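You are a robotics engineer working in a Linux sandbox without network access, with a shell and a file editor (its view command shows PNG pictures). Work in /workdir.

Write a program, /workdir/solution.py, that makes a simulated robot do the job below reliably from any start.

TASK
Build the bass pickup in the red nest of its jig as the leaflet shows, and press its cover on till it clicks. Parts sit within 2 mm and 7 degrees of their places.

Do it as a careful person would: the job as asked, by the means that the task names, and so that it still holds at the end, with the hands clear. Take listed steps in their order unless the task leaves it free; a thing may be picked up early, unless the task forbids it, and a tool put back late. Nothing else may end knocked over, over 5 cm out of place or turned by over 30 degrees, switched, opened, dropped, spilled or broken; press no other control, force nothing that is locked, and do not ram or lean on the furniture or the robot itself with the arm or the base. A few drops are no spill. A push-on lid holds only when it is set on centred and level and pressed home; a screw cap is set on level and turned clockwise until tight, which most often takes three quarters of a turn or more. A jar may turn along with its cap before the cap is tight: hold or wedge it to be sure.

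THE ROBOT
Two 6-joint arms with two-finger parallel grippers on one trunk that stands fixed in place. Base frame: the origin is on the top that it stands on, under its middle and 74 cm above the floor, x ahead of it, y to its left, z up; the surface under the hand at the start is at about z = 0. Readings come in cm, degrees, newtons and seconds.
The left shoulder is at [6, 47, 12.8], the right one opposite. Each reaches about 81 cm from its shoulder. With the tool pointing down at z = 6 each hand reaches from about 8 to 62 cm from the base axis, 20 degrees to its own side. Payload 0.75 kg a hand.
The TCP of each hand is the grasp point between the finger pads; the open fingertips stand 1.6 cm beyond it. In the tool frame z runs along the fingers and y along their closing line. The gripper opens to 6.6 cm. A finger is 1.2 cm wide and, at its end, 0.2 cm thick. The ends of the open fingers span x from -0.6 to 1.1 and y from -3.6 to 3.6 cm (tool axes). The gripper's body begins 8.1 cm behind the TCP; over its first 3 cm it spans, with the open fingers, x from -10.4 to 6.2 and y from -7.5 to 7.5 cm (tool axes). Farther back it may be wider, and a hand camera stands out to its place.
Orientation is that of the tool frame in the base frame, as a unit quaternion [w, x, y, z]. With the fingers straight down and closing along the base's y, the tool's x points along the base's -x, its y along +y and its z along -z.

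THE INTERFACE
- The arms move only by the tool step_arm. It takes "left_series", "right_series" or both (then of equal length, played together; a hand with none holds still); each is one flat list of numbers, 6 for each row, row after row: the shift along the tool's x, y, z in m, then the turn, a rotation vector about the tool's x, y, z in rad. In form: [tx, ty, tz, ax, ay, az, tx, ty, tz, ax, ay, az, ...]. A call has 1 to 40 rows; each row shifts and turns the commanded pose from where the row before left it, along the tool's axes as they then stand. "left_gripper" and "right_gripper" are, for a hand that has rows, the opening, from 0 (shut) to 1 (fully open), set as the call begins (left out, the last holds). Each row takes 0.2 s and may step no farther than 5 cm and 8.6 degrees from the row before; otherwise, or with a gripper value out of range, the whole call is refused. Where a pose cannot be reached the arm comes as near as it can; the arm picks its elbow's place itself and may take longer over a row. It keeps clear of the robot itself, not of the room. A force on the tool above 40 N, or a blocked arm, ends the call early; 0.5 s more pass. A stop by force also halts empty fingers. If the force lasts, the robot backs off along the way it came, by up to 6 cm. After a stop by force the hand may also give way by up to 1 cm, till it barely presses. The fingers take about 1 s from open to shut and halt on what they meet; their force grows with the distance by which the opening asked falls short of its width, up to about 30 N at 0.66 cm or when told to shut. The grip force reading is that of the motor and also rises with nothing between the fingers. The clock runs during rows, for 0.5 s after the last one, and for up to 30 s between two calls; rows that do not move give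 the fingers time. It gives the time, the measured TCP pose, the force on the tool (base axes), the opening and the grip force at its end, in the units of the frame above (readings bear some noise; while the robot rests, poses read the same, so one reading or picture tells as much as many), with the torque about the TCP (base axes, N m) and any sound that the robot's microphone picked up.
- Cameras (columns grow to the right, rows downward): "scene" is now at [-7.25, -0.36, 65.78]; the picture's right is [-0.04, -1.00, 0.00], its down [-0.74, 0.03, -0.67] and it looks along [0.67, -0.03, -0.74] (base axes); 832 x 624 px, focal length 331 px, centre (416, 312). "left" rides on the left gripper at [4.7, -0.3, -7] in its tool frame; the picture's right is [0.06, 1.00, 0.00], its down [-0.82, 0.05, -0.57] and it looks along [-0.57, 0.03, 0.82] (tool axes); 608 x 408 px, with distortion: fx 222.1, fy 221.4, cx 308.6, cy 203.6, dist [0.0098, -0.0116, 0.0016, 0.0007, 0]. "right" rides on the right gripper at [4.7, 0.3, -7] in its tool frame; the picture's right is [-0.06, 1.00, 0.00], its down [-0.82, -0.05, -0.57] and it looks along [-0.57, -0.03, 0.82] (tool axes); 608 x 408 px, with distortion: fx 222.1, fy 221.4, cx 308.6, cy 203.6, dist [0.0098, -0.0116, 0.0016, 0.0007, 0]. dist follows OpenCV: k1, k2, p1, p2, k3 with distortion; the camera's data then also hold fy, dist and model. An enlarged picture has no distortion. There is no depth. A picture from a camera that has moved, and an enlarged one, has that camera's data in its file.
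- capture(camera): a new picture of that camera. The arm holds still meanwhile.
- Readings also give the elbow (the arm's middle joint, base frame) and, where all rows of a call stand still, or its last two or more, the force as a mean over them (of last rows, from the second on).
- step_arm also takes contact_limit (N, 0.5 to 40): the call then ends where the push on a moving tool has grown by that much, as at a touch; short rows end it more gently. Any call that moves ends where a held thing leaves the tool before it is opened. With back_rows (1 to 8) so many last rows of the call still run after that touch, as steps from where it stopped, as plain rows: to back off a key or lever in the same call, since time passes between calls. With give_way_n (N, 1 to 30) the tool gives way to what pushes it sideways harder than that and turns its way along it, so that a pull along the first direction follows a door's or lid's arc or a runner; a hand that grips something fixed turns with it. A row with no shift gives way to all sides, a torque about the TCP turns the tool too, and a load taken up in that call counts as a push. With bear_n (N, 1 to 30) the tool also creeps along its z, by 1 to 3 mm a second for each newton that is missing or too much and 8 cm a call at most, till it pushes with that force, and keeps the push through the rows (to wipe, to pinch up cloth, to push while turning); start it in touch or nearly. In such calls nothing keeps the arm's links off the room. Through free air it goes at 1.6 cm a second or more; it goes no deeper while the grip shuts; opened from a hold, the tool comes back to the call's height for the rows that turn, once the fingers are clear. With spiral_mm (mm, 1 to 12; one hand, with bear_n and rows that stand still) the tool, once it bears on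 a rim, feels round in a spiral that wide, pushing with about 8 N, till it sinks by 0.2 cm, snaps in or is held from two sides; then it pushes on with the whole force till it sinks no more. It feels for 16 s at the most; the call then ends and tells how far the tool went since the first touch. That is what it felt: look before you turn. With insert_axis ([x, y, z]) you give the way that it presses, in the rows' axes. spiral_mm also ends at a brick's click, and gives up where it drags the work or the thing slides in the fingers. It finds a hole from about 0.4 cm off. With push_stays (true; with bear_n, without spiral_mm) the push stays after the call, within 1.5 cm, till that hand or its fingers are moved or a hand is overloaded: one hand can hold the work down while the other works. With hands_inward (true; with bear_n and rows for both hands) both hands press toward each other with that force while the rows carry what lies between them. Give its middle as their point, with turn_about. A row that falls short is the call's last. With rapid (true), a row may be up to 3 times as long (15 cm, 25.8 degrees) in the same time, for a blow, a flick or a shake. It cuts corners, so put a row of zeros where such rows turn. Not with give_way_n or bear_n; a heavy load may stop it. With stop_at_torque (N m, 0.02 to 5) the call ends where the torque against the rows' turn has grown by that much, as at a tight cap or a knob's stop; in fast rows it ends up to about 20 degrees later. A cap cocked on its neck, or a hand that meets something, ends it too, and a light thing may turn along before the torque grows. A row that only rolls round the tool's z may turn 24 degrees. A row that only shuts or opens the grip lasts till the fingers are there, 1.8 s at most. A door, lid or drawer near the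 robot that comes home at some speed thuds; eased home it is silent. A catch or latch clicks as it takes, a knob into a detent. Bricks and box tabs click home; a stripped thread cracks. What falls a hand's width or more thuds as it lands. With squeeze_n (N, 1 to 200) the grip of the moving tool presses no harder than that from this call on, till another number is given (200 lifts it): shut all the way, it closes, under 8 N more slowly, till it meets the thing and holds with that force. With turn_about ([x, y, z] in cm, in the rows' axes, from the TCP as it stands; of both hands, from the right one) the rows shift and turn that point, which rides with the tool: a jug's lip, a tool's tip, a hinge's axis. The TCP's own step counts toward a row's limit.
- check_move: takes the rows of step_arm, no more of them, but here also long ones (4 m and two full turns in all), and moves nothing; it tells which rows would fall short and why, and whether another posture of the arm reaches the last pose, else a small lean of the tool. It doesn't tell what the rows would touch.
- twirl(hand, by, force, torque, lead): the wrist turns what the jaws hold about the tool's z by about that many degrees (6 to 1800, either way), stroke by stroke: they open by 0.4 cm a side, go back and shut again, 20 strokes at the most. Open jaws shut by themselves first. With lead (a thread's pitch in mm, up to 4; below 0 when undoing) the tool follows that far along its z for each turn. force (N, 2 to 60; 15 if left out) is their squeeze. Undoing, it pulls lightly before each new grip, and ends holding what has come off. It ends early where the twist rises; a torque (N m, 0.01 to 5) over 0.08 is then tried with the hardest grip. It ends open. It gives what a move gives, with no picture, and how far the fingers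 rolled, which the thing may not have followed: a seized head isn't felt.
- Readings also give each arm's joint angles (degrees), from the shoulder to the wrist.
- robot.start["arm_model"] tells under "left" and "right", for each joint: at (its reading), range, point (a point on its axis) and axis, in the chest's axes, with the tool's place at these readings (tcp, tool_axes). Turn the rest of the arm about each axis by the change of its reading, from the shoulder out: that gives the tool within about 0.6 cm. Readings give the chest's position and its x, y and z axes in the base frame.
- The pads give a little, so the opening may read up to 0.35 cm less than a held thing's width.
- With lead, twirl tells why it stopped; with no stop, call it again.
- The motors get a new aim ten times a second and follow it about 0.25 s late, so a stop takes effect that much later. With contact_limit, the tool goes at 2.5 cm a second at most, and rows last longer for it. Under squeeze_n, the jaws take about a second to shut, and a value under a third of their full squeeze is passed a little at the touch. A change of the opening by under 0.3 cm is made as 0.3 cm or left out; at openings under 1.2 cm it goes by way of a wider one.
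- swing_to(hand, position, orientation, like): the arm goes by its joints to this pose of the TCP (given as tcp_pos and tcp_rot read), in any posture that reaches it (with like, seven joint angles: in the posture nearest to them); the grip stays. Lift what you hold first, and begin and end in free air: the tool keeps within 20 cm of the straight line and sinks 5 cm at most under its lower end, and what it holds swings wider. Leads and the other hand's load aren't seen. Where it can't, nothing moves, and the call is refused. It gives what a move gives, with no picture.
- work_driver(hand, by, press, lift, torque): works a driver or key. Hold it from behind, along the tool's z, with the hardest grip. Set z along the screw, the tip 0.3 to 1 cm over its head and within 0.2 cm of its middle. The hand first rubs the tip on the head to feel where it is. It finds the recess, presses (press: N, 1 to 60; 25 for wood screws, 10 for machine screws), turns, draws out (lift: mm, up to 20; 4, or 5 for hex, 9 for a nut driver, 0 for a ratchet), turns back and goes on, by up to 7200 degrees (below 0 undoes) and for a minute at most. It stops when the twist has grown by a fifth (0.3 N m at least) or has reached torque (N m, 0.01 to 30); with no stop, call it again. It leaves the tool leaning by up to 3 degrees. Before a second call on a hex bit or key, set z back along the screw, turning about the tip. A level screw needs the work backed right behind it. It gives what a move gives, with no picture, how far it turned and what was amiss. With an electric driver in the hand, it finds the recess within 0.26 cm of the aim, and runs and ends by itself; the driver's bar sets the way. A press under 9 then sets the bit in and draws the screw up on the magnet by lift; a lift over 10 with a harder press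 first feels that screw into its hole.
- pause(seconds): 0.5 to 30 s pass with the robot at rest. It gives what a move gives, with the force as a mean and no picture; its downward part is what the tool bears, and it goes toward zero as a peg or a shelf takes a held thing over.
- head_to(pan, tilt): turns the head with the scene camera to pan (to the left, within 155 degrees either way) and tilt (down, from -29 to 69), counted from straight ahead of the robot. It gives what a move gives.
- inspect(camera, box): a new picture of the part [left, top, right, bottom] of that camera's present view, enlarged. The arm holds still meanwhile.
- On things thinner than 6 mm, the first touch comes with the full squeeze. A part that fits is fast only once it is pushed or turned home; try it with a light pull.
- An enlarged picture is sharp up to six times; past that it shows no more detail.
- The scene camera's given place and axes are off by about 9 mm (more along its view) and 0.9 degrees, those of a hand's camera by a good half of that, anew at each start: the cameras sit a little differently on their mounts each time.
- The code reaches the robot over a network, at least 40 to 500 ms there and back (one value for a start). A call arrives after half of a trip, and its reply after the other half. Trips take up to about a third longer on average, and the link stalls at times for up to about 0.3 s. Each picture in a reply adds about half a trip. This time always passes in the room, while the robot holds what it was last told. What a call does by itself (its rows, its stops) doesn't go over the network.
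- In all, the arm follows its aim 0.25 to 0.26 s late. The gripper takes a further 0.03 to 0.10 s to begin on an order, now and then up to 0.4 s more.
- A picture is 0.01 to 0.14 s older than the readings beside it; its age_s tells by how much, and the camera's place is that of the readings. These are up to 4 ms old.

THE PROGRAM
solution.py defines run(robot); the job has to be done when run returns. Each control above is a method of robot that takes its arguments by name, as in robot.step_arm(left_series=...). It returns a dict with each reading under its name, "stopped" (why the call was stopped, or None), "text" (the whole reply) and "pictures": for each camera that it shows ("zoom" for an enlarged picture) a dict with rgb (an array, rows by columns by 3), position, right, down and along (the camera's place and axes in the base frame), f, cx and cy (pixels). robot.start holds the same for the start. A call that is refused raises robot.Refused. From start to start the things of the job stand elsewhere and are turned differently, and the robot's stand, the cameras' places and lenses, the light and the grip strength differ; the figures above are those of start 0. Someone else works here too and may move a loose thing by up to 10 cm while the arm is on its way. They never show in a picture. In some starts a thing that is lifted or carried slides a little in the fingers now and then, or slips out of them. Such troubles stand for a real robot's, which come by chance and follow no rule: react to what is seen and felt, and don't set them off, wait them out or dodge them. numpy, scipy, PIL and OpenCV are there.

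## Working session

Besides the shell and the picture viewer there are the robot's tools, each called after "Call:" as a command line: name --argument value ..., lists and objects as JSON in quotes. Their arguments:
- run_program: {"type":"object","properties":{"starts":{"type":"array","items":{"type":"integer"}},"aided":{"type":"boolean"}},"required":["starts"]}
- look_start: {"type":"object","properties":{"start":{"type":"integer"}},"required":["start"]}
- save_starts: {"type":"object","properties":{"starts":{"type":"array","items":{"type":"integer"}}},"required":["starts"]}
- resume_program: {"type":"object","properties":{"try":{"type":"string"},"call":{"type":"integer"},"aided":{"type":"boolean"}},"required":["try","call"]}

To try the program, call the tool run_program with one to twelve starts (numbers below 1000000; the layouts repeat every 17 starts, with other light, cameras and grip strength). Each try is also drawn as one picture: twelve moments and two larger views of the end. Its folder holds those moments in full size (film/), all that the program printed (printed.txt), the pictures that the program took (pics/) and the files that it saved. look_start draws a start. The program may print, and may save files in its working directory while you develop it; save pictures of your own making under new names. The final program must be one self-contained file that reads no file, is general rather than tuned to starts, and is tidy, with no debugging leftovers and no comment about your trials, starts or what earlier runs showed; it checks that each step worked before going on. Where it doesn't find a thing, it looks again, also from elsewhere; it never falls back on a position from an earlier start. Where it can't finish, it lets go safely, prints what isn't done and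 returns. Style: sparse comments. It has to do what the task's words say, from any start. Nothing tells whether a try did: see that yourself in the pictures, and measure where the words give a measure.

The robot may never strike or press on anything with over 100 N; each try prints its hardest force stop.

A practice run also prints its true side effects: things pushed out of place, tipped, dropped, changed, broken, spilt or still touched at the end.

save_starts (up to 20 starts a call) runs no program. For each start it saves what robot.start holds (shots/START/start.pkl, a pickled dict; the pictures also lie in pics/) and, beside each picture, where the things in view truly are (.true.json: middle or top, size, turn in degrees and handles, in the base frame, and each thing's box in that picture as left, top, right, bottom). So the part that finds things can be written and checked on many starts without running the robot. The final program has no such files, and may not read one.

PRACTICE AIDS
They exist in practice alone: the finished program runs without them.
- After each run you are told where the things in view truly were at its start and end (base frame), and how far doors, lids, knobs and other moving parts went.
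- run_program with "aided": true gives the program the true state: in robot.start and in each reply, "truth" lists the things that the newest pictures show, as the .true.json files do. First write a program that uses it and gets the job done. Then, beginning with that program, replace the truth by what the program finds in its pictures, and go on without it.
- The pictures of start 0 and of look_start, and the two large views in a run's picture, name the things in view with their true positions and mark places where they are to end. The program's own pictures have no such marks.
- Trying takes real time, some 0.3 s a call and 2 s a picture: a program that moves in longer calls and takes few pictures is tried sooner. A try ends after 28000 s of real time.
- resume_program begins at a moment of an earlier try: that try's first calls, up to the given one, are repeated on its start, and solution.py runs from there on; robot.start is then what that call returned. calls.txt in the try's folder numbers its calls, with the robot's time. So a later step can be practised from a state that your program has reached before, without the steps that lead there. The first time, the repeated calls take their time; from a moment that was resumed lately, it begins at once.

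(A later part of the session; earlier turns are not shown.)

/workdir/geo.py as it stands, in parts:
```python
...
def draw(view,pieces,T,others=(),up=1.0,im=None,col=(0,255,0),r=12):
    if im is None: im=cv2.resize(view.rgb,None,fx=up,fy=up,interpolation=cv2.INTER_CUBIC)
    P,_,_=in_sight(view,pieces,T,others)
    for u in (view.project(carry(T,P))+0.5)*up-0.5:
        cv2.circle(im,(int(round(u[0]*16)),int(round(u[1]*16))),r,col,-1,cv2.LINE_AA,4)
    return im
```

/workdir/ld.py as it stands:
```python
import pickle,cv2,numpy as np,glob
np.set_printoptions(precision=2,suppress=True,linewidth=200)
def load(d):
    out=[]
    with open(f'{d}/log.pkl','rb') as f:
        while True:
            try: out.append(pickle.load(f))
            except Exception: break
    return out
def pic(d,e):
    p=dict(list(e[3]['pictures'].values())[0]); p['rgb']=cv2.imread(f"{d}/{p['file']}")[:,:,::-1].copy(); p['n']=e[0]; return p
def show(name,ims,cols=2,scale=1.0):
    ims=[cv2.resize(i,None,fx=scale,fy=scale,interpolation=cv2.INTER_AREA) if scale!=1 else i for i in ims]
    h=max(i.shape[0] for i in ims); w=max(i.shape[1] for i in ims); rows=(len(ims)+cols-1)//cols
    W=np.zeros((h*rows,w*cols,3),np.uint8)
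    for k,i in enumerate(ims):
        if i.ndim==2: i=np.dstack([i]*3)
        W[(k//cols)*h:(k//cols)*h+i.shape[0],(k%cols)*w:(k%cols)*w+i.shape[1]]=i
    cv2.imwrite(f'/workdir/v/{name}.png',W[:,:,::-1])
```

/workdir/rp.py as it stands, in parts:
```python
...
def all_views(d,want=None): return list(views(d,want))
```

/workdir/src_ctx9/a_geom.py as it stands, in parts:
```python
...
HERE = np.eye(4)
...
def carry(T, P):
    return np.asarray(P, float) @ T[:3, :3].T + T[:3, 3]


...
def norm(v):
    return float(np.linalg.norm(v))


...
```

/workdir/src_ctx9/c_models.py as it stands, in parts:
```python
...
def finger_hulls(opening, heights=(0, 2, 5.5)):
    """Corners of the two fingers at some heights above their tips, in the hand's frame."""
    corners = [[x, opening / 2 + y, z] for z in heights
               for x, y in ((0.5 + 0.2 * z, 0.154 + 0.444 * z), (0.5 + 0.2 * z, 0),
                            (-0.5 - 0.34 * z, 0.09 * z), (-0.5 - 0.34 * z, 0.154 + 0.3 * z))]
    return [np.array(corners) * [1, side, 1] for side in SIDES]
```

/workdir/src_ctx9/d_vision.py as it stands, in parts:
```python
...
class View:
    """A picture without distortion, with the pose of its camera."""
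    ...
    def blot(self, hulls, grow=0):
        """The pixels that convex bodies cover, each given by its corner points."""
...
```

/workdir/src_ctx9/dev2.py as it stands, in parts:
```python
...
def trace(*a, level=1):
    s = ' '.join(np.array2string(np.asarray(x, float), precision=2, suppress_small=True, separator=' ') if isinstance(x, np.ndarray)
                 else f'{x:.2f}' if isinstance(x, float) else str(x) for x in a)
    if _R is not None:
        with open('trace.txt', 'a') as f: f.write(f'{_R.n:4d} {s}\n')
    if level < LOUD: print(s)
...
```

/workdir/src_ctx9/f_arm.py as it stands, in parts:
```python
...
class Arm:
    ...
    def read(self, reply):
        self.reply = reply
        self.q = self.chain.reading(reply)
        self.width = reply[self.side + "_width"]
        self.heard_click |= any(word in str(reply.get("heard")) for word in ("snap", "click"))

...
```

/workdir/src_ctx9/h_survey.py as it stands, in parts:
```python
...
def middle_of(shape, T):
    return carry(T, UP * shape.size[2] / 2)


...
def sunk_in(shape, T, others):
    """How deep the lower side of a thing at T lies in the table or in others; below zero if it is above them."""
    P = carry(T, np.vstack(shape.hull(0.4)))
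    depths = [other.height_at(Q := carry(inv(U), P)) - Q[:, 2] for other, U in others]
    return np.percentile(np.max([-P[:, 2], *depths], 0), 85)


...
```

View /workdir/v/a.png

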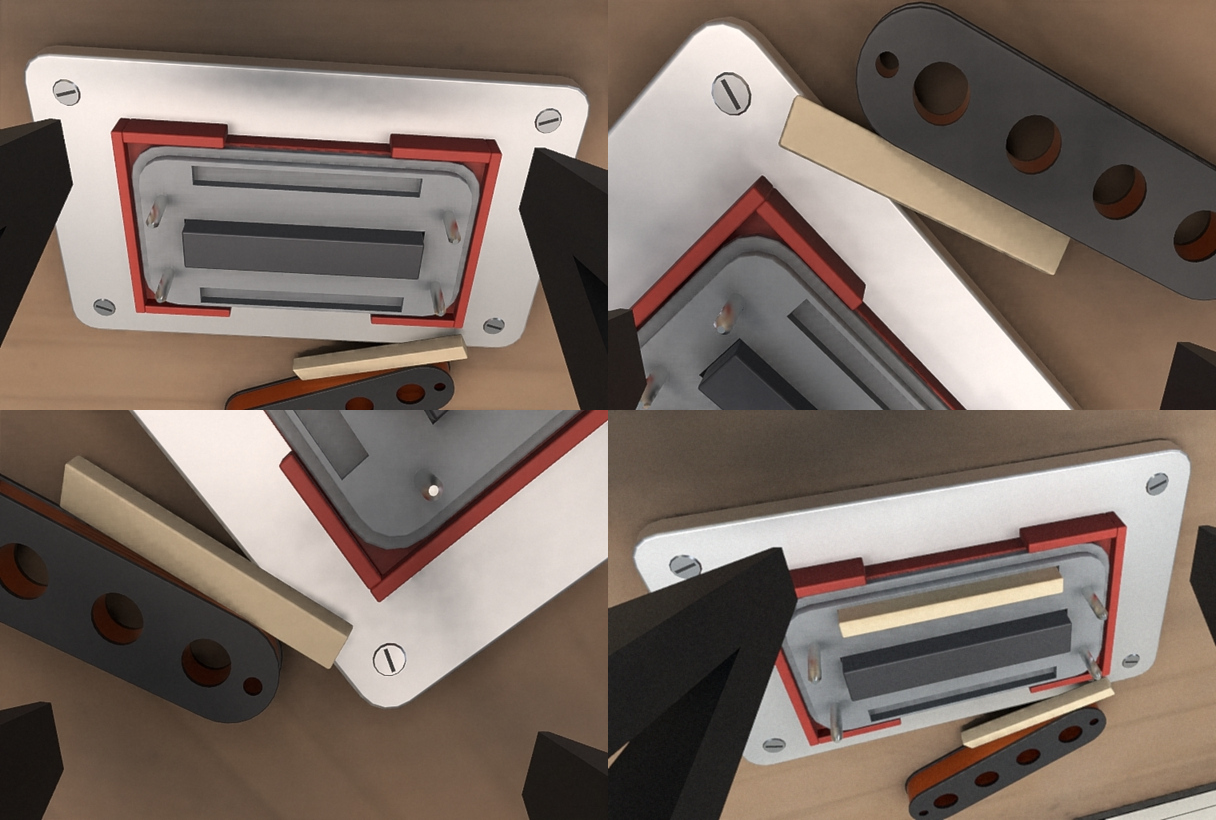

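```bash
cd /workdir; cat geo.py | head -60; cat src/dev.py src/dev2.py; cat src/b_shape.py; sed -n 1,128p src/c_models.py
```

```text
import glob as _g
exec(''.join(open(f).read() for f in sorted(_g.glob('/workdir/src/[a-z]_*.py'))))
from ld import *
def cam_of(p): 
    R=np.c_[p['right'],p['down'],p['along']]; U,_,V=np.linalg.svd(R); return pose(p['position'],U@V)
def draw(view,pieces,T,others=(),up=1.0,im=None,col=(0,255,0),r=12):
    if im is None: im=cv2.resize(view.rgb,None,fx=up,fy=up,interpolation=cv2.INTER_CUBIC)
    P,_,_=in_sight(view,pieces,T,others)
    for u in (view.project(carry(T,P))+0.5)*up-0.5:
        cv2.circle(im,(int(round(u[0]*16)),int(round(u[1]*16))),r,col,-1,cv2.LINE_AA,4)
    return im
import pickle as _pickle, cv2 as _cv2
class Logged:
    """Development wrapper: records every call and picture."""
    def __init__(s, robot):
        s._r = robot; s.start = robot.start; s.Refused = robot.Refused; s.log = []; s.n = 0; s.tag = ''; s.truth = []
        s._f = open('log.pkl', 'wb'); s._put('start', {}, robot.start)
    def _put(s, name, k, r):
        q = {a: b for a, b in r.items() if a != 'pictures'}; q['pictures'] = {}
        for c, p in r.get('pictures', {}).items():
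            q['pictures'][c] = {a: b for a, b in p.items() if a != 'rgb'}
            q['pictures'][c]['file'] = f'p{s.n:04d}_{c}.jpg'
            _cv2.imwrite(f'p{s.n:04d}_{c}.jpg', p['rgb'][:, :, ::-1], [1, 97, _cv2.IMWRITE_JPEG_SAMPLING_FACTOR, _cv2.IMWRITE_JPEG_SAMPLING_FACTOR_444])
            p['n'] = s.n
        if r.get('truth'): s.truth = r['truth']
        _pickle.dump((s.n, name, k, q, s.tag), s._f); s._f.flush(); s.n += 1
    def note(s, name, data):
        _pickle.dump((s.n, 'note', name, data, s.tag), s._f); s._f.flush()
    def __getattr__(s, name):
        def call(**k):
            r = getattr(s._r, name)(**k); s._put(name, k, r); return r
        return call

LOUD = 1
_R = None
def trace(*a, level=1):
    s = ' '.join(np.array2string(np.asarray(x, float), precision=2, suppress_small=True, separator=' ') if isinstance(x, np.ndarray)
                 else f'{x:.2f}' if isinstance(x, float) else str(x) for x in a)
    if _R is not None:
        with open('trace.txt', 'a') as f: f.write(f'{_R.n:4d} {s}\n')
    if level < LOUD: print(s)
def note(name, **data):
    if _R is not None: _R.note(name, data)
def true_near(p):
    if _R is None or not _R.truth: return ''
    t = min([t for t in _R.truth if 'centre' in t], key=lambda t: norm(np.array(t['centre']) - p))
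    return f"TRUE {t['name']} {(np.array(t['centre']) - p).round(2).tolist()} tilt {t.get('tilt')}"
_run = run
def run(robot):
    global _R
    import time, traceback
    _R = Logged(robot); t0 = time.time()
    try: _run(_R)
    except Exception:
        trace(traceback.format_exc()); print(traceback.format_exc()[-600:])
    print(f'calls {_R.n} real {time.time()-t0:.0f}s cpu {time.process_time():.0f}s')
# ---------------------------------------------------------------- models of the things

class Outline:
    """A rectangle with round corners, which also serves for circles."""

    def __init__(self, length, width, radius=0.0, x=0.0, y=0.0):
        self.half = np.array([length, width]) / 2 - radius
        self.radius = radius
        self.mid = np.array([x, y])

    def distance(self, xy):
        q = np.abs(xy - self.mid) - self.half
        return np.linalg.norm(np.maximum(q, 0), axis=-1) + np.minimum(q.max(-1), 0) - self.radius

    def corners(self, count):
        a = (np.arange(4 * count) + 0.5) * np.pi / 2 / count
        n = np.c_[np.cos(a), np.sin(a)]
        return self.mid + np.sign(n) * self.half + n * self.radius, n

    def samples(self, step):
        P, N = [], []
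        if self.radius > 0:
            p, n = self.corners(max(4, round(self.radius * 2.2 / step)))
            P.append(p)
            N.append(n)
        for k in (0, 1):
            if self.half[k] < 0.02:
                continue
            count = max(4, round(2 * self.half[k] / step))
            end = self.half[k] - (0.06 if self.radius == 0 else step / 2)
            for side in (-1, 1):
                p, n = np.zeros((count, 2)), np.zeros((count, 2))
                p[:, k] = np.linspace(-end, end, count)
                p[:, 1 - k] = side * (self.half[1 - k] + self.radius)
                n[:, 1 - k] = side
                P.append(p + self.mid)
                N.append(n)
        return np.vstack(P), np.vstack(N)


def circle(radius, x=0.0, y=0.0):
    return Outline(2 * radius, 2 * radius, radius, x, y)


class Shape:
    """Sampled edges of a thing and its height map, which tells what it hides. Its origin is under its middle."""
    CELL = 0.025

    def __init__(self, name, length, width, height, step=0.2):
        self.name, self.step = name, step
        self.size = np.array([length, width, height])
        self.P, self.along, self.wall, self.facing = (np.zeros((0, 3)) for _ in range(4))
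        self.weight = np.zeros(0)
        self.solids = []
        self.corner = -self.size[:2] / 2 - 0.1
        axes = [np.arange(c, -c, self.CELL) + self.CELL / 2 for c in self.corner]
        self.grid = np.stack(np.meshgrid(*axes, indexing="ij"), -1)
        self.top = np.full(self.grid.shape[:2], -99.0)

    def add(self, P, along, weight, wall=0.0, facing=0.0):
        self.P = np.vstack([self.P, P])
        self.along = np.vstack([self.along, np.broadcast_to(along, P.shape)])
        self.wall = np.vstack([self.wall, np.broadcast_to(wall, P.shape)])
        self.facing = np.vstack([self.facing, np.broadcast_to(facing, P.shape)])
        self.weight = np.r_[self.weight, np.full(len(P), weight)]

    def edge(self, outline, z, weight=1.0, wall=0.0, keep=None):
        """A level edge; wall is the height of the face that rises from it, or below zero hangs from it."""
        p, n = outline.samples(self.step)
        if keep is not None:
            p, n = p[keep(p)], n[keep(p)]
        if weight > 0:
            self.add(np.c_[p, np.full(len(p), z)], np.c_[-n[:, 1], n[:, 0], np.zeros(len(p))], weight, UP * wall)

    def uprights(self, outline, z0, z1, weight=1.0):
        """Sharp upright edges, or the lines where round walls turn out of view."""
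        p, n = outline.corners(9 if outline.radius > 0 else 1)
        for z in np.linspace(z0 + 0.08, z1 - 0.08, max(2, round((z1 - z0) / self.step))):
            self.add(np.c_[p, np.full(len(p), z)], UP, weight, facing=np.c_[n, np.zeros(len(p))] * (outline.radius > 0))

    def fill(self, outline, z, margin=-0.025):
        self.top[outline.distance(self.grid) < margin] = z

    def block(self, outline, z0, z1, rim=1.0, foot=1.0):
        self.solids.append((outline, z1))
        self.fill(outline, z1)
        self.edge(outline, z1, rim, (z0 - z1) * (foot > 0))
        self.edge(outline, z0, foot, z1 - z0)

    def pocket(self, outline, z0, z1, rim=1.0, foot=1.0):
        self.fill(outline, z0, 0.025)
        self.edge(outline, z1, rim)
        self.edge(outline, z0, foot, z1 - z0)

    def distance(self, P):
        """How far points (in this thing's frame) are from its bulk; below zero inside it."""
        return np.min([np.maximum(outline.distance(P[..., :2]), np.abs(P[..., 2] - top / 2) - top / 2)
                       for outline, top in self.solids], 0)

    def hull(self, step=1.0):
        """Points round the foot and the top of each of its solids."""
        rings = [np.vstack([outline.samples(step)[0], outline.corners(1)[0]]) for outline, _ in self.solids]
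        return [np.vstack([np.c_[ring, np.full(len(ring), z)] for z in (0, top)])
                for ring, (_, top) in zip(rings, self.solids)]

    def height_at(self, P):
        cell = np.clip(((P[..., :2] - self.corner) / self.CELL).astype(int), 0, np.array(self.top.shape) - 1)
        return self.top[cell[..., 0], cell[..., 1]]

    def hides(self, P, eye):
        """Which points (in this thing's frame) it hides from the eye."""
        ray = eye - P
        ray[np.abs(ray) < 1e-9] = 1e-9
        low = (np.r_[self.corner, 0] - P) / ray
        high = (np.r_[-self.corner, self.size[2]] - P) / ray
        enter = np.maximum(np.minimum(low, high).max(1), 0)
        leave = np.minimum(np.maximum(low, high).min(1), 1)
        hidden = np.zeros(len(P), bool)
        i = np.flatnonzero(leave > enter)
        t = enter[i, None] + (leave - enter)[i, None] * np.linspace(0.015, 1, 28) ** 1.4
        Q = P[i, None] + ray[i, None] * t[..., None]
        hidden[i] = (self.height_at(Q) > Q[..., 2] + 0.01).any(1)
        return hidden


PLATE_TOP, NEST_FLOOR, NEST_TOP = 0.76, 1.38, 1.71
FLANGE, GROOVE_FLOOR, BASE_TOP, PIN_TOP = 0.24, 0.25, 0.55, 1.9
BAR_HEIGHT, COIL_HEIGHT, POLE_HEIGHT, COVER_HEIGHT = 0.9, 1.2, 2.1, 2.3
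POLE_RADIUS, ROW, SIDE_GROOVE = 0.475, 1.2, 1.99
HOLES = (-2.85, -0.95, 0.95, 2.85)


def jig_shape():
    s = Shape("jig", 14.93, 9.1, NEST_TOP, 0.25)
    s.block(Outline(14.93, 9.1, 0.77), 0, PLATE_TOP, foot=0)
    outer, inner, floor = Outline(10.21, 5.99), Outline(9.66, 5.45), Outline(8, 5.4)
    s.fill(outer, NEST_TOP)
    s.fill(inner, NEST_FLOOR, 0.025)
    s.fill(Outline(4.42, 7), PLATE_TOP, 0.025)
    s.fill(floor, NEST_FLOOR)
    for outline, low, high, keep in ((outer, PLATE_TOP, NEST_TOP, lambda p: np.abs(p[:, 0]) > 2.35),
                                     (inner, NEST_FLOOR, NEST_TOP, lambda p: np.abs(p[:, 0]) > 2.35),
                                     (floor, PLATE_TOP, NEST_FLOOR, lambda p: np.abs(p[:, 0]) < 2.0)):
        s.edge(outline, high, keep=keep)
        s.edge(outline, low, 0.6, high - low, keep)
    s.uprights(outer, PLATE_TOP, NEST_TOP)
    s.solids.append((floor, NEST_FLOOR))
    for x in SIDES:
        s.solids.append((Outline(2.9, 6.0, 0, 3.66 * x), NEST_TOP))
        for y in SIDES:
            s.edge(circle(0.36, 6.415 * x, 3.607 * y), PLATE_TOP + 0.03, 0.4)
            s.add(np.array([[2.21 * x, v * y, NEST_TOP] for v in (2.8, 2.86, 2.92)]), [0, 1, 0], 1.0)
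    return s


def rack_shape():
    s = Shape("rack", 15.95, 8.45, 1.4, 0.25)
    s.block(Outline(15.94, 8.44, 0.5), 0, 1.4, rim=0.6, foot=0)
    for x in (-6, -2, 2, 6):
        for y in SIDES:
            s.edge(circle(0.515, x, 2.25 * y), 1.4)
    return s


def rest_shape():
    s = Shape("rest", 6.8, 4.3, 1.0)
    s.block(Outline(5.2, 1.2), 0, 0.2, foot=0)
    for x in SIDES:
        s.block(Outline(0.8, 4.3, 0, 3.0 * x), 0, 1.0, foot=0.6)
    return s


def base_shape():
    s = Shape("base plate", 9.5, 5.28, PIN_TOP)
    s.block(Outline(9.48, 5.26, 1.0), 0, FLANGE, foot=0)
    s.block(Outline(9.0, 4.77, 0.82), FLANGE, BASE_TOP, rim=0.7, foot=0.4)
    s.pocket(Outline(6.69, 1.28), GROOVE_FLOOR, BASE_TOP, foot=0.5)
    for y in SIDES:
        s.pocket(Outline(6.09, 0.575, 0, 0, SIDE_GROOVE * y), GROOVE_FLOOR, BASE_TOP, foot=0.5)
        for x in SIDES:
            pin = circle(0.16, 3.9 * x, ROW * y)
            s.fill(pin, 1.85)
            s.solids.append((pin, PIN_TOP))
            s.uprights(pin, BASE_TOP + 0.2, 1.65, 0.6)
    return s


def bar_shape(name, length, width, height):
    s = Shape(name, length, width, height, 0.12)
    s.block(Outline(length, width), 0, height, foot=0.6)
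    s.uprights(Outline(length, width), 0, height, 0.6)
    return s


def coil_shape():
    s = Shape("coil", 8.8, 2.3, COIL_HEIGHT)
    s.block(Outline(8.79, 2.3, 1.15), 0, COIL_HEIGHT, foot=0.4)
    for x in HOLES:
        s.pocket(circle(0.51, x), 0, COIL_HEIGHT, foot=0)
    for x in SIDES:
        s.pocket(circle(0.195, 3.9 * x), 0, COIL_HEIGHT, rim=0.7, foot=0)
    return s


def pole_shape():
    s = Shape("pole piece", 0.95, 0.95, POLE_HEIGHT, 0.07)
    s.solids.append((circle(POLE_RADIUS), POLE_HEIGHT))
    s.fill(circle(POLE_RADIUS), POLE_HEIGHT - 0.1)
    s.fill(circle(0.39), POLE_HEIGHT)
    s.edge(circle(0.39), POLE_HEIGHT)
    s.edge(circle(POLE_RADIUS), POLE_HEIGHT - 0.115)
    s.edge(circle(POLE_RADIUS), 0.115, 0.6, 1.9)
    s.uprights(circle(POLE_RADIUS), 0.1, POLE_HEIGHT - 0.1, 0.6)
    return s


def cover_shape():
    s = Shape("cover", 9.5, 5.3, COVER_HEIGHT)
    s.block(Outline(9.5, 5.28, 1.05), 0, COVER_HEIGHT, foot=0.5)
    s.uprights(Outline(9.5, 5.28, 1.05), 0, COVER_HEIGHT)
    for x in HOLES:
        for y in SIDES:
            s.pocket(circle(0.542, x, ROW * y), COVER_HEIGHT - 0.14, COVER_HEIGHT, foot=0)
    return s


def finger_shape(opening):
    """Silhouette lines of the fingers in the hand's frame: origin between the tips, x to the camera, z up."""
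    s = Shape("fingers", 1, 1, 0.01)
    lines = (((0.5, 0, 0), (-0.5, 0, 0), 0.12, 0.88, 12), ((0.5, 0.154, 0), (0.905, 1.042, 2), 0.03, 1, 24),
             ((-0.5, 0, 0), (-1.176, 0.185, 2), 0.05, 1, 24), ((0.5, 0, 0), (0.5, 0.154, 0), 0.35, 0.65, 3))
    for y in SIDES:
        for a, b, first, last, count in lines:
            a, b = ((np.array(p) + [0, opening / 2 - 0.008, 0]) * [1, y, 1] for p in (a, b))
            s.add(a + (b - a) * np.linspace(first, last, count)[:, None], unit(b - a), 1.0)
    return s


JIG, RACK, REST = jig_shape(), rack_shape(), rest_shape()
BASE, COIL, POLE, COVER = base_shape(), coil_shape(), pole_shape(), cover_shape()
NEST = bar_shape("nest", 10.21, 5.99, NEST_TOP)
MAGNET = bar_shape("magnet", 6.57, 1.18, BAR_HEIGHT)
SPACER = bar_shape("spacer", 5.98, 0.5, BAR_HEIGHT)



def finger_hulls(opening, heights=(0, 2, 5.5)):
    """Corners of the two fingers at some heights above their tips, in the hand's frame."""
    corners = [[x, opening / 2 + y, z] for z in heights
               for x, y in ((0.5 + 0.2 * z, 0.154 + 0.444 * z), (0.5 + 0.2 * z, 0),
                            (-0.5 - 0.34 * z, 0.09 * z), (-0.5 - 0.34 * z, 0.154 + 0.3 * z))]
    return [np.array(corners) * [1, side, 1] for side in SIDES]
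```

```bash
cd /workdir; cat src/a_geom.py src/g_rig.py; cat vf.py
```

```text
"""Builds the bass pickup in the red nest of its jig. Lengths are in cm, angles in radians."""
import contextlib
import copy
import functools
import itertools

import cv2
import numpy as np
from scipy.spatial.transform import Rotation

DEG = np.pi / 180
UP = np.array([0.0, 0.0, 1.0])
HERE = np.eye(4)
SIDES = (-1, 1)


# ---------------------------------------------------------------- rigid poses

def rot(v):
    return cv2.Rodrigues(np.asarray(v, float))[0]


def rotvec(R):
    return Rotation.from_matrix(R[:3, :3]).as_rotvec()


def about_y(a):
    return np.array([[np.cos(a), 0, np.sin(a)], [0, 1, 0], [-np.sin(a), 0, np.cos(a)]])


def about_z(a):
    return np.array([[np.cos(a), -np.sin(a), 0], [np.sin(a), np.cos(a), 0], [0, 0, 1]])


def pose(p=(0, 0, 0), R=None):
    T = np.eye(4)
    T[:3, 3] = p
    if R is not None:
        T[:3, :3] = R
    return T


def flat(x, y, z=0.0, yaw=0.0):
    return pose((x, y, z), about_z(yaw))


def inv(T):
    return pose(-T[:3, :3].T @ T[:3, 3], T[:3, :3].T)


def carry(T, P):
    return np.asarray(P, float) @ T[:3, :3].T + T[:3, 3]


def nudge(T, d):
    """Shifts T by d[:3] and turns it by d[3:] about its own origin, both in the outer frame's axes."""
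    return pose(T[:3, 3] + d[:3], rot(d[3:]) @ T[:3, :3])


def gap(A, B):
    """The nudge that takes B to A."""
    return np.r_[A[:3, 3] - B[:3, 3], rotvec(A[:3, :3] @ B[:3, :3].T)]


def lever(arm):
    """Turns a nudge about one point into the same motion about a point that lies this far from it."""
    A = np.eye(6)
    A[:3, 3:] = np.cross(np.eye(3), arm).T
    return A


def both(R):
    """The rotation R as it acts on a nudge."""
    return np.kron(np.eye(2), R[:3, :3])


def lifted(T, dz, way=UP):
    return pose(T[:3, 3] + way * dz / way[2], T[:3, :3])


def yaw_of(T):
    return np.arctan2(T[1, 0], T[0, 0])


def lean_of(T):
    return np.arccos(np.clip(T[2, 2], -1, 1))


def wrap(a, period=2 * np.pi):
    return (a + period / 2) % period - period / 2


def unit(v):
    return v / (np.linalg.norm(v, axis=-1, keepdims=True) + 1e-12)


def norm(v):
    return float(np.linalg.norm(v))


def ramp(x, low, high):
    return np.clip((x - low) / (high - low), 0, 1)


def median_line(x, y):
    """Slope and offset of the line through most of the points; all x differ."""
    dx, dy, apart = x - x[:, None], y - y[:, None], ~np.eye(len(x), dtype=bool)
    slope = np.median(np.median((dy[apart] / dx[apart]).reshape(len(x), -1), axis=1))
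    return slope, np.median(y - slope * x)


def spread(xy, z, tilt, yaw):
    """Covariance of a pose from its standard deviations (cm, cm, degrees, degrees)."""
    return np.diag(np.r_[np.ones(2) * xy, z, np.ones(2) * tilt * DEG, yaw * DEG] ** 2)



# ---------------------------------------------------------------- calibration from what the cameras see

class Head:
    """The scene camera, whose given pose has six errors."""

    def __init__(self):
        self.errors, self.doubt = np.zeros(6), spread(1.0, 1.0, 1.0, 1.0)

    def camera(self, given):
        return nudge(given, self.errors)

    def sensitivity(self, given, point):
        return lever(point - given[:3, 3])


class Thing:
    """Something that stands still: its pose, and what was believed of it before the cameras measured it."""

    def __init__(self, shape, T, doubt, relayed=False):
        self.shape, self.T, self.prior, self.doubt, self.relayed = shape, T, T, doubt, relayed


class Rig:
    """Finds the errors of the arms and cameras, and the poses of things, that best explain all sightings."""
    FLOOR = spread(0.025, 0.03, 0.2, 0.08)

    def __init__(self, eyes):
        self.eyes, self.things, self.sightings = eyes, [], []
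        self.slots, self.size = {}, 0
        for eye in eyes:
            self.enter(eye, len(eye.errors))
        self.solve()

    def enter(self, item, count):
        self.slots[item] = np.arange(self.size, self.size + count)
        self.size += count

    def doubt(self, eye, state, thing):
        """Covariance of the thing's pose as this eye will see it."""
        J, slots = eye.sensitivity(state, thing.T[:3, 3]), self.slots[eye]
        if thing in self.slots:
            J, slots = np.c_[J, -np.eye(6)], np.r_[slots, self.slots[thing]]
        own = 0 if thing in self.slots else thing.doubt
        return J @ self.covariance[np.ix_(slots, slots)] @ J.T + own + 4 * self.FLOOR

    def add(self, eye, state, view, thing, fit):
        """Takes in a sighting, and gives the thing's pose with the errors that are peculiar to this sighting."""
        if thing not in self.slots:
            self.enter(thing, 6)
            self.things.append(thing)
        (info, pull), local = fit.softened(self.FLOOR), both(view.camera).T
        self.sightings.append((eye, state, thing, inv(view.camera) @ fit.T, local @ info @ local.T, local @ pull))
        for robust in (False, True, True):
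            self.solve(robust)
        camera = eye.camera(state)
        force = fit.info @ gap(camera @ inv(view.camera) @ fit.T, thing.T) + fit.pull
        return nudge(thing.T, np.linalg.solve(fit.info + np.linalg.inv(2 * self.FLOOR), force))

    def solve(self, robust=False):
        A, b = np.zeros((self.size, self.size)), np.zeros(self.size)
        for item, slots in self.slots.items():
            hold = np.linalg.inv(item.doubt)
            A[np.ix_(slots, slots)] += hold
            b[slots] += hold @ (-item.errors if item in self.eyes else gap(item.prior, item.T))
        for eye, state, thing, seen, info, pull in self.sightings:
            camera = eye.camera(state)
            T, R = camera @ seen, both(camera)
            info = R @ info @ R.T
            force = info @ gap(T, thing.T) + R @ pull
            misfit = force @ np.linalg.solve(info + np.eye(6), force)
            weight = 1 / (1 + misfit / 15) if robust else 1.0
            J = np.c_[-eye.sensitivity(state, T[:3, 3]), np.eye(6)]
            slots = np.r_[self.slots[eye], self.slots[thing]]
            A[np.ix_(slots, slots)] += weight * J.T @ info @ J
            b[slots] += weight * J.T @ force
        self.covariance = np.linalg.inv(A)
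        step = self.covariance @ b
        for eye in self.eyes:
            eye.errors = eye.errors + step[self.slots[eye]]
        for thing in self.things:
            thing.T = nudge(thing.T, step[self.slots[thing]])

import sys
from geo import *
SH={x.name:x for x in list(globals().values()) if isinstance(x,Shape)}
d=sys.argv[1]; want=[int(a) for a in sys.argv[2:] if a.isdigit()]; L=load(d); ims=[]; im=None
for e in L:
    if e[1]=='inspect': last=e
    if e[1]=='note' and e[0] in want:
        if e[2]=='look':
            v=View(pic(d,last),e[3]['camera']); v.free=~v.blot([carry(e[3]['hand'],P) for P in finger_hulls(e[3]['width'])],4); im=cv2.resize(v.rgb,None,fx=1.3,fy=1.3,interpolation=cv2.INTER_CUBIC); ims.append(im); cv2.putText(im,str(e[0]),(5,20),0,.7,(255,255,0),2)
        if e[2]=='fit' and 'raw' not in sys.argv:
            v.camera=e[3]['camera']; draw(v,[(SH[e[3]['shape']],HERE)],e[3]['T'],[(SH[n],U) for n,U in e[3]['others']],1.3,im,(0,255,0) if e[3]['shape']!='jig' else (0,0,255))
show('a',ims,2)
```

```bash
cd /workdir; cat > dr1.py <<'E'
import sys
from geo import *
SH={x.name:x for x in list(globals().values()) if isinstance(x,Shape)}
d='runs/029_start310'; L=load(d); ims=[]
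for e in L:
    if e[1]=='inspect': last=e
    if e[1]=='note' and e[0] in (271,284):
        if e[2]=='look':
            v=View(pic(d,last),e[3]['camera']); v.free=~v.blot([carry(e[3]['hand'],P) for P in finger_hulls(e[3]['width'])],4)
        if e[2]=='fit':
            f=e[3]; s=SH[f['shape']]; oth=[(SH[n],U) for n,U in f['others']]
            print(e[0],round(f['score'],2),middle_of(s,f['T']),f['T'][2,:3],'sunk',round(sunk_in(s,f['T'],oth),2),[n for n,_ in f['others']])
            if f['score']>0.65: ims.append(draw(v,[(s,HERE)],f['T'],oth))
show('a',ims,2)
for e in L:
    if e[1]!='note' and e[0]==283: print([t for t in e[3]['truth'] if 'spacer' in t['name']])
E
python3 dr1.py
```

```text
271 0.55 [39.68 15.69  1.35] [0.3  0.94 0.17] sunk -0.33 ['jig', 'base plate', 'magnet', 'coil']
271 0.7 [39.6  15.31  0.92] [ 0.14  0.97 -0.19] sunk -0.35 ['jig', 'base plate', 'magnet', 'coil']
271 0.4 [39.55 15.26  0.84] [ 0.   -0.01  1.  ] sunk 0.04 ['jig', 'base plate', 'magnet', 'coil']
271 0.52 [39.56 15.27  0.48] [ 0.01  1.   -0.02] sunk 0.26 ['jig', 'base plate', 'magnet', 'coil']
284 0.55 [39.41 16.22  0.33] [-0.    1.   -0.01] sunk 0.65 ['jig', 'base plate', 'magnet', 'coil']
284 0.78 [39.44 16.15  0.27] [ 0.09  0.96 -0.28] sunk 0.52 ['jig', 'base plate', 'magnet', 'coil']
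284 0.45 [39.11 16.51  0.43] [-0.    0.04  1.  ] sunk 0.79 ['jig', 'base plate', 'magnet', 'coil']
284 0.55 [39.1  17.01  0.41] [-0.01  1.   -0.01] sunk 0.61 ['jig', 'base plate', 'magnet', 'coil']
[{'name': 'maple spacer', 'centre': [31.9, 12.9, 2.1], 'size': [6.0, 0.5, 0.9], 'yaw': -90.0, 'tilt': 0, 'foot_top_z': [1.7, 2.6]}, {'name': 'maple spacer', 'centre': [39.2, 15.7, 0.8], 'size': [6.0, 0.5, 0.9], 'yaw': -68.0, 'tilt': 109, 'foot_top_z': [0.0, 1.6]}]
```

View /workdir/v/a.png

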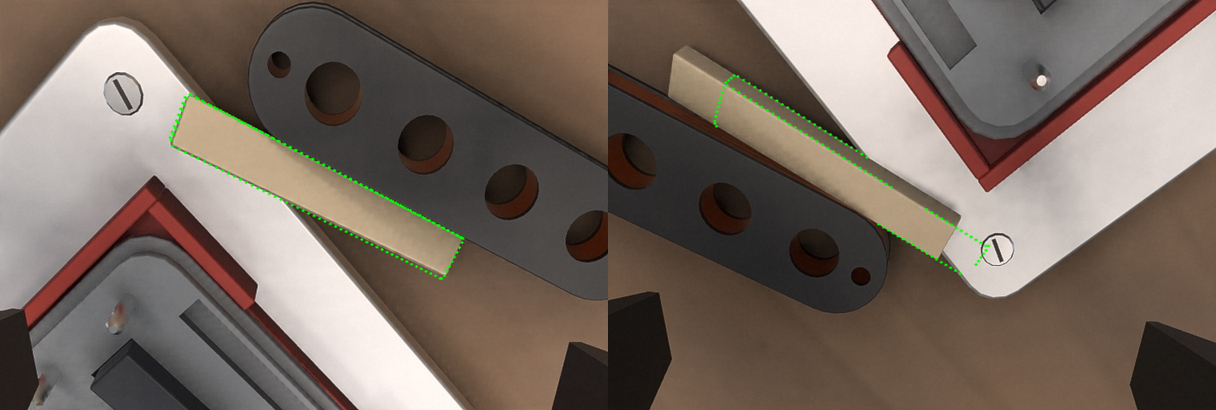

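```bash
cd /workdir; cat rp.py | head -40; cat build.py; sed -n 1,251p src/f_arm.py
```

```text
# replay helpers
from geo import *
import geo
geo.trace=lambda *a,**k:None; geo.note=lambda *a,**k:None
SH={x.name:x for x in list(vars(geo).values()) if isinstance(x,Shape)}
def views(d,want=None):
    for e in load(d):
        if e[1]=='inspect': last=e
        if e[1]=='note' and e[2]=='look':
            if want is not None and e[0] not in want: cur=None; continue
            v=View(pic(d,last),e[3]['camera']); v.free=~v.blot([carry(e[3]['hand'],P) for P in finger_hulls(e[3]['width'])],4)
            v.n,v.hand,v.truth,v.fits,v.notes=e[0],e[3]['hand'],last[3].get('truth',[]),[],{}
            cur=v; yield v
        elif e[1]=='note' and e[2] in('fit','review') and cur is not None:
            if e[2]=='fit': cur.fits.append(e[3])
            else: cur.notes=e[3]
def all_views(d,want=None): return list(views(d,want))
import glob,sys,re
final=len(sys.argv)>1 and sys.argv[1]=='final'
src=''.join(open(f).read() for f in sorted(glob.glob('/workdir/src/[a-z]_*.py')))
if final:
    src=''.join(l for l in src.splitlines(True) if not l.rstrip().endswith('#DEV'))
    src=re.sub(r'\n+(# -{20})',r'\n\n\n\1',src)
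    src=re.sub(r'\n{4,}','\n\n\n',src).rstrip()+'\n'
else:
    src+=open('/workdir/src/dev.py').read()+open('/workdir/src/dev2.py').read()
    for f in sys.argv[1:]: src+=open(f).read()
open('/workdir/solution.py','w').write(src)
compile(src,'solution.py','exec'); print(len(src.splitlines()),'lines')

# The hand's frame has its origin between the fingertips, x toward the camera and z up the fingers.
HAND = pose((0.35, 0, 1.6), np.diag([1.0, -1, -1]))
WIDEST = 6.6
JOINT_LOW, JOINT_HIGH = np.array([[-110, -60, 22, -100, 18, -166], [110, 77, 160, 100, 120, 166]]) * DEG
SLACK = np.array([0.14, 0.55, 0.36, 0.14, 0.22, 0.18]) * DEG
STIFFNESS = np.array([43, 265, 227, 10, 37, 10]) * 100.0
JOINT_SETS = np.array(list(itertools.product((False, True), repeat=6)))[1:]


class Trouble(Exception):
    """A step went wrong; the job can go on after a fresh look."""


def camera_pose(picture):
    U, _, V = np.linalg.svd(np.c_[picture["right"], picture["down"], picture["along"]])
    return pose(picture["position"], U @ V)


def limits(xy, z, tilt, yaw):
    return np.sqrt(np.diag(spread(xy, z, tilt, yaw)))


WANDER = limits(0.05, 0.05, 0.1, 0.1)


class Arm:
    """Moves a hand to true poses. Friction gives each joint a dead band, whose middle and width are tracked."""

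    def __init__(self, robot, side):
        self.robot, self.side, self.heard_click = robot, side, False
        self.chain = Chain(robot.start, side)
        self.read(robot.start)
        self.command = self.chain.forward(self.q)
        self.lens = robot.start["pictures"][side]
        self.mount = inv(self.command @ HAND) @ camera_pose(self.lens)
        # Errors of the readings: six of the joints, six of the camera on the hand, three of the shoulder's place.
        self.errors = np.zeros(15)
        self.doubt = np.diag(np.r_[np.array([1.5, 1.2, 1.2, 4, 2.5, 4]) * DEG, limits(0.6, 0.6, 0.6, 0.6), [0.1] * 3] ** 2)
        # Per joint: lasting and passing shift of the dead band's middle, and its half width.
        self.band = np.c_[np.zeros((6, 2)), SLACK]
        self.band_doubt = np.array([np.diag([0.3 * s, 0, 0.25 * s]) ** 2 for s in SLACK])
        self.adrift = True

    def read(self, reply):
        self.reply = reply
        self.q = self.chain.reading(reply)
        self.width = reply[self.side + "_width"]
        self.heard_click |= any(word in str(reply.get("heard")) for word in ("snap", "click"))

    def holds(self):
        return self.width > 0.2 and self.reply[self.side + "_grasp_force"] > 4

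    def hand(self, q=None):
        T = self.chain.forward((self.q if q is None else q) + self.errors[:6]) @ HAND
        return pose(T[:3, 3] + self.errors[12:], T[:3, :3])

    def finger_hulls(self):
        return [carry(self.hand(), P) for P in finger_hulls(self.width)]

    def camera(self, q):
        return self.hand(q) @ nudge(HERE, self.errors[6:12]) @ self.mount

    def jacobian(self, q, point):
        T, J = self.chain.forward(q + self.errors[:6], True)
        return lever(point - T[:3, 3]) @ J

    def sensitivity(self, q, point):
        """How a pose that the camera sees at this point changes with the errors."""
        H = self.hand(q)
        return np.c_[self.jacobian(q, point), lever(point - H[:3, 3]) @ both(H), np.eye(6, 3)]

    def joints_for(self, H):
        q = self.chain.inverse(pose(H[:3, 3] - self.errors[12:], H[:3, :3]) @ inv(HAND)) - self.errors[:6]
        q[5] = wrap(q[5])
        return q

    def strain(self, H, bend):
        """A cost for a posture near the joints' limits, or with the elbow too straight for fine work."""
        q = self.joints_for(H)
        spare = np.minimum(q - JOINT_LOW, JOINT_HIGH - q) - np.array([0, 1, 3, 5, 3, 5]) * DEG
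        if spare.min() < 0:
            return np.inf
        return 0.3 * np.exp(-spare / (8 * DEG)).sum() + max(0, (bend - q[2]) / (8 * DEG)) ** 2

    def within_reach(self, H):
        """The pose, leant outward as far as is needed to reach it."""
        across = unit(np.cross(H[:3, 3] - self.chain.shoulder, UP))
        for _ in range(40):
            if self.joints_for(H)[2] > JOINT_LOW[2]:
                break
            H = nudge(H, np.r_[0, 0, 0, across * DEG])
        return H

    def aim(self, q, way):
        """The joint commands that hold q, or with way = 1 or -1 put a joint on the brink of moving that way."""
        out = self.chain.upper * np.sin(q[1]), self.chain.fore * np.sin(q[1] + q[2])
        sag = np.array([0, 0.032 * out[0] + 0.024 * out[1], 0.007 * out[1], 0, 0, 0]) * DEG
        return q - sag + self.band[:, 0] + self.band[:, 1] + way * (self.band[:, 2] + sag * [0, 0.42, 0, 0, 0, 0])

    def jitter(self):
        """How far each joint ends from its aim, as a rule."""
        return np.linalg.norm(np.linalg.solve(self.chain.forward(self.q, True)[1], np.diag(WANDER)), axis=1)

    def send(self, rows, **options):
        self.read(self.robot.step_arm(**{self.side + "_series": np.ravel(rows).tolist()}, **options))
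        if self.reply["stopped"]:
            self.adrift = True
            raise Trouble(self.reply["stopped"])

    def anchor(self):
        """Makes the robot's commanded pose the one that is kept here."""
        self.command, self.adrift = self.chain.forward(self.aim(self.q, 0)), False
        x, y, z, w = Rotation.from_matrix(self.command[:3, :3]).as_quat().tolist()
        try:
            self.read(self.robot.swing_to(hand=self.side, position=self.command[:3, 3].tolist(), orientation=[w, x, y, z],
                                          like=self.reply[self.side + "_joint angles"]))
        except self.robot.Refused:
            trace("anchor refused")  #DEV
            self.adrift = True

    def play(self, aims, **options):
        if self.adrift:
            self.anchor()
        rows = []
        for q in aims:
            more, self.command = rows_between(self.command, self.chain.forward(q))
            rows += more
        for first in range(0, len(rows), 40):
            self.send(rows[first:first + 40], **options)

    def drive(self, path, free=True, **options):
        """Runs through joint readings. A move in free air also tells where the dead bands lie."""
        aims, way, start = [], np.zeros(6), self.q
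        for before, q in zip([start, *path], path):
            turn = np.where(np.abs(q - before) > 0.01 * DEG, np.sign(q - before), way)
            if ((turn != way) & (np.abs(q - before) > 0.15 * DEG)).any():
                aims.append(self.aim(before, turn))
            aims.append(self.aim(q, way := turn))
        lead = aims[-1]
        self.play(aims + [lead] * (2 + (len(path) > 1)) + [self.aim(path[-1], 0)], **options)
        note("drive", side=self.side, start=start, goal=path[-1], way=way, lead=lead, end=self.q, band=self.band.copy(), n=len(path), free=free)  #DEV
        if np.abs(self.q - path[-1]).max() > 3.5 * DEG and len(path) > 1:
            trace("short", np.degrees(self.q - path[-1]))  #DEV
            self.adrift = True
            raise Trouble("the arm fell short")
        if free:
            self.learn(start, path[-1], way, lead)

    def learn(self, start, goal, way, lead):
        travel, jitter = min(3 * np.abs(goal - start)[:3].max(), 1), self.jitter()
        fade = np.array([1, 0.7 - 0.5 * travel, 1])
        misses = lead - self.aim(self.q, way) + self.band[:, 1] * (1 - fade[1])
        self.band *= fade
        for j in range(6):
            P = self.band_doubt[j] * np.outer(fade, fade)
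            P += np.diag([(0.03 + 0.1 * travel) * SLACK[j], np.sqrt(1 - fade[1] ** 2) * jitter[j], 0.01 * SLACK[j]]) ** 2
            if way[j]:
                h = np.array([1, 1, way[j]])
                stuck = (self.q[j] - start[j]) * way[j] < 0.2 * jitter[j]
                miss = misses[j] + way[j] * 0.6 * jitter[j] * stuck
                gain = P @ h / (h @ P @ h + (0.8 * jitter[j]) ** 2)
                self.band[j] += gain * np.clip(miss, -3 * jitter[j], 3 * jitter[j])
                P -= np.outer(gain, h @ P)
            self.band_doubt[j] = P

    def line(self, a, b, pace=2.5):
        A, B = self.chain.forward(a), self.chain.forward(b)
        count = int(max(norm(B[:3, 3] - A[:3, 3]) / pace, np.abs(b - a).max() / (2.8 * pace * DEG))) + 1
        path = []
        for t in np.arange(1, count) / count:
            T = A + t * (B - A)
            T[:3, 2] = unit(T[:3, 2])
            path.append(np.r_[self.chain.inverse(T)[:5], a[5] + t * (b[5] - a[5])])
        return path + [b]

    def route(self, goals, pace=2.5):
        path = [self.q]
        for H in goals:
            path += self.line(path[-1], self.joints_for(self.within_reach(H)), pace)
        return path[1:]

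    def fingers(self, opening):
        return {} if opening is None else {self.side + "_gripper": min(opening / WIDEST, 1.0)}

    def go(self, *goals, pace=2.5, opening=None):
        """Along straight lines through free air."""
        self.drive(self.route(goals, pace), **self.fingers(opening))

    def miss(self, T, U, tolerance):
        """How far the point U of the hand is from T, in tolerances."""
        return gap(T, self.hand() @ U) / tolerance

    def correct(self, T, U, tolerance, free=True):
        """One small move of the point U toward T, with as few joints as will do, since each adds its jitter."""
        miss = self.miss(T, U, tolerance)
        J = self.jacobian(self.q, (self.hand() @ U)[:3, 3]) / tolerance[:, None]
        options, jitter = [], 0.7 * self.jitter()
        for used in JOINT_SETS:
            step = np.zeros(6)
            step[used] = np.linalg.solve(J[:, used].T @ J[:, used] + np.eye(used.sum()) * 300, J[:, used].T @ miss)
            options.append((norm(miss - J @ step) ** 2 + norm(J * jitter * used) ** 2, step))
        self.drive([self.q + min(options, key=lambda option: option[0])[1]], free)

    def trim(self, T, tolerance, U=HERE, tries=8):
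        for k in range(tries):
            if norm(self.miss(T, U, tolerance)) < 1 + 0.08 * k:
                break
            self.correct(T, U, tolerance)
        trace("  trim", k, self.miss(T, U, tolerance) * tolerance * [10, 10, 10, 57, 57, 57], level=2)  #DEV

    def sink(self, T, U=HERE, stride=0.35, way=UP):
        """Lowers the point U to T in light steps, and tells how much height is left where it is held up."""
        stalls = 0
        for _ in range(int(((self.hand() @ U)[2, 3] - T[2, 3]) / stride * 2) + 5):
            left = (self.hand() @ U)[2, 3] - T[2, 3]
            if left < 0.05 or stalls == 2:
                break
            step = min(left + 0.06 * stalls, stride)
            self.correct(lifted(T, left - step, way), U, limits(0.035, 0.05, 0.8, 0.4), free=False)
            gone = left + T[2, 3] - (self.hand() @ U)[2, 3]
            stalls = stalls + 1 if gone < 0.25 * step else 0
            trace("  sink", step, gone, gap(self.hand() @ U, T)[:2] * 10, level=2)  #DEV
        return (self.hand() @ U)[2, 3] - T[2, 3]

    def grip(self, opening, squeeze=15):
        self.send(np.zeros((7, 6)), squeeze_n=squeeze, **self.fingers(opening))

    def push(self, force):
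        """Presses straight down with about this many newtons, or up to the robot's own limit, and lets up again."""
        torque = self.jacobian(self.q, self.hand()[:3, 3])[2] * -force
        start = self.aim(self.q, np.sign(torque) * [0, 1, 1, 0, 0, 0])
        with contextlib.suppress(Trouble):
            self.play([start + t * torque / STIFFNESS for t in (0, 0.2, 0.4, 0.6, 0.8, 1, 1, 1, 1)])
        trace(" pushed", force, self.hand()[:3, 3], np.array(self.reply[self.side + "_ft_force"]), self.heard_click, self.reply["stopped"])  #DEV
        self.play([self.aim(self.q, 0)] * 2)

    def look(self, points, margin=25, least=170):
        """An enlarged picture of these points, with the fingers masked."""
        eye = carry(inv(self.camera(self.q)), points)
        uv = eye[:, :2] / np.maximum(eye[:, 2:], 1) * self.lens["f"] + [self.lens["cx"], self.lens["cy"]]
        size = np.array(self.lens["rgb"].shape[1::-1])
        low, high = np.clip(uv.min(0) - margin, 0, size), np.clip(uv.max(0) + margin, 0, size)
        span = size * np.clip(((high - low) / size).max(), least / size[0], 1)
        low = np.clip((low + high - span) / 2, 0, size - span)
        box = np.r_[low, low + span].astype(int).tolist()
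        view = View(self.robot.inspect(camera=self.side, box=box)["pictures"]["zoom"], self.camera(self.q))
        view.free = ~view.blot(self.finger_hulls(), 4)
        note("look", side=self.side, q=self.q, camera=view.camera, hand=self.hand(), width=self.width)  #DEV
        return view
```

```bash
cd /workdir; ls runs | tr '\n' ' '; echo; grep -l "left the tool" runs/*/trace.txt | tr '\n' ' '; echo; grep -c "SUSPECT" runs/*/trace.txt | grep -v ":0" | tr '\n' ' '; df -h /workdir | tail -1
```

```text
002_start0 003_start0 004_start1 004_start16 004_start17 004_start2 004_start5 005_start0 006_start12 006_start6 006_start7 007_start10 007_start4 007_start8 008_start0 009_start0 010_start0 011_start0 012_start0 013_start0 014_start0 014_start17 015_start0 015_start10 015_start2 015_start4 016_start0 016_start10 016_start2 016_start4 017_start1 017_start10 017_start16 017_start5 018_start1 018_start5 018_start8 018_start9 019_start8 020_start1 020_start11 020_start12 020_start3 020_start5 020_start6 020_start7 020_start8 021_start11 021_start13 021_start14 021_start15 021_start19 021_start21 021_start26 021_start34 025_start100 025_start105 025_start115 025_start120 025_start121 025_start125 025_start149 025_start157 026_start120 026_start13 026_start157 026_start201 026_start209 026_start21 026_start212 026_start214 027_start212 027_start221 027_start222 027_start224 027_start227 027_start228 027_start233 027_start237 028_start301 028_start302 028_start303 028_start304 028_start305 028_start306 028_start307 028_start308 028_start309 028_start310 028_start311 028_start312 029_start301 029_start302 029_start305 029_start307 029_start308 029_start309 029_start310 029_start311 
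runs/015_start2/trace.txt runs/017_start5/trace.txt runs/018_start5/trace.txt runs/020_start1/trace.txt runs/020_start7/trace.txt runs/026_start201/trace.txt runs/028_start312/trace.txt runs/029_start310/trace.txt 
runs/020_start1/trace.txt:1 runs/021_start13/trace.txt:6 runs/021_start21/trace.txt:1 runs/026_start120/trace.txt:1 runs/027_start222/trace.txt:1 runs/027_start228/trace.txt:19 runs/028_start305/trace.txt:1 runs/029_start305/trace.txt:1 runs/029_start307/trace.txt:2 runs/029_start310/trace.txt:32 /dev/vda        252G  6.4G   75G   8% /
```

```bash
cd /workdir; cat > dr2.py <<'E'
import glob,pickle
from rp import *
out=[]
for d in sorted(glob.glob('runs/02[0-9]_*')):
    try: L=load(d)
    except Exception: continue
    tr=open(d+'/trace.txt').read() if glob.glob(d+'/trace.txt') else ''
    import re
    calls={int(m.group(1)) for m in re.finditer(r'^ *(\d+)  sight (spacer|magnet)',tr,re.M)}
    if not calls: continue
    allt={}
    for v in all_views(d,calls):
        for k,f in enumerate(v.fits):
            if f['shape'] in('spacer','magnet') and f['score']>0.4:
                s=SH[f['shape']]; m=middle_of(s,f['T'])
                ts=[t for t in v.truth if f['shape'] in t['name']]
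                dist=min([norm(np.array(t['centre'])-m) for t in ts],default=99)
                out.append(dict(run=d,n=v.n,k=k,f=f,dist=dist,rgb=cv2.imencode('.jpg',v.rgb,[1,97])[1],pf=v.f,centre=v.centre,free=np.packbits(v.free),width=None))
pickle.dump(out,open('dr2.pkl','wb')); print(len(out))
E
time python3 dr2.py
```

```text
604
real	0m9.279s
user	0m8.725s
sys	0m0.335s
```

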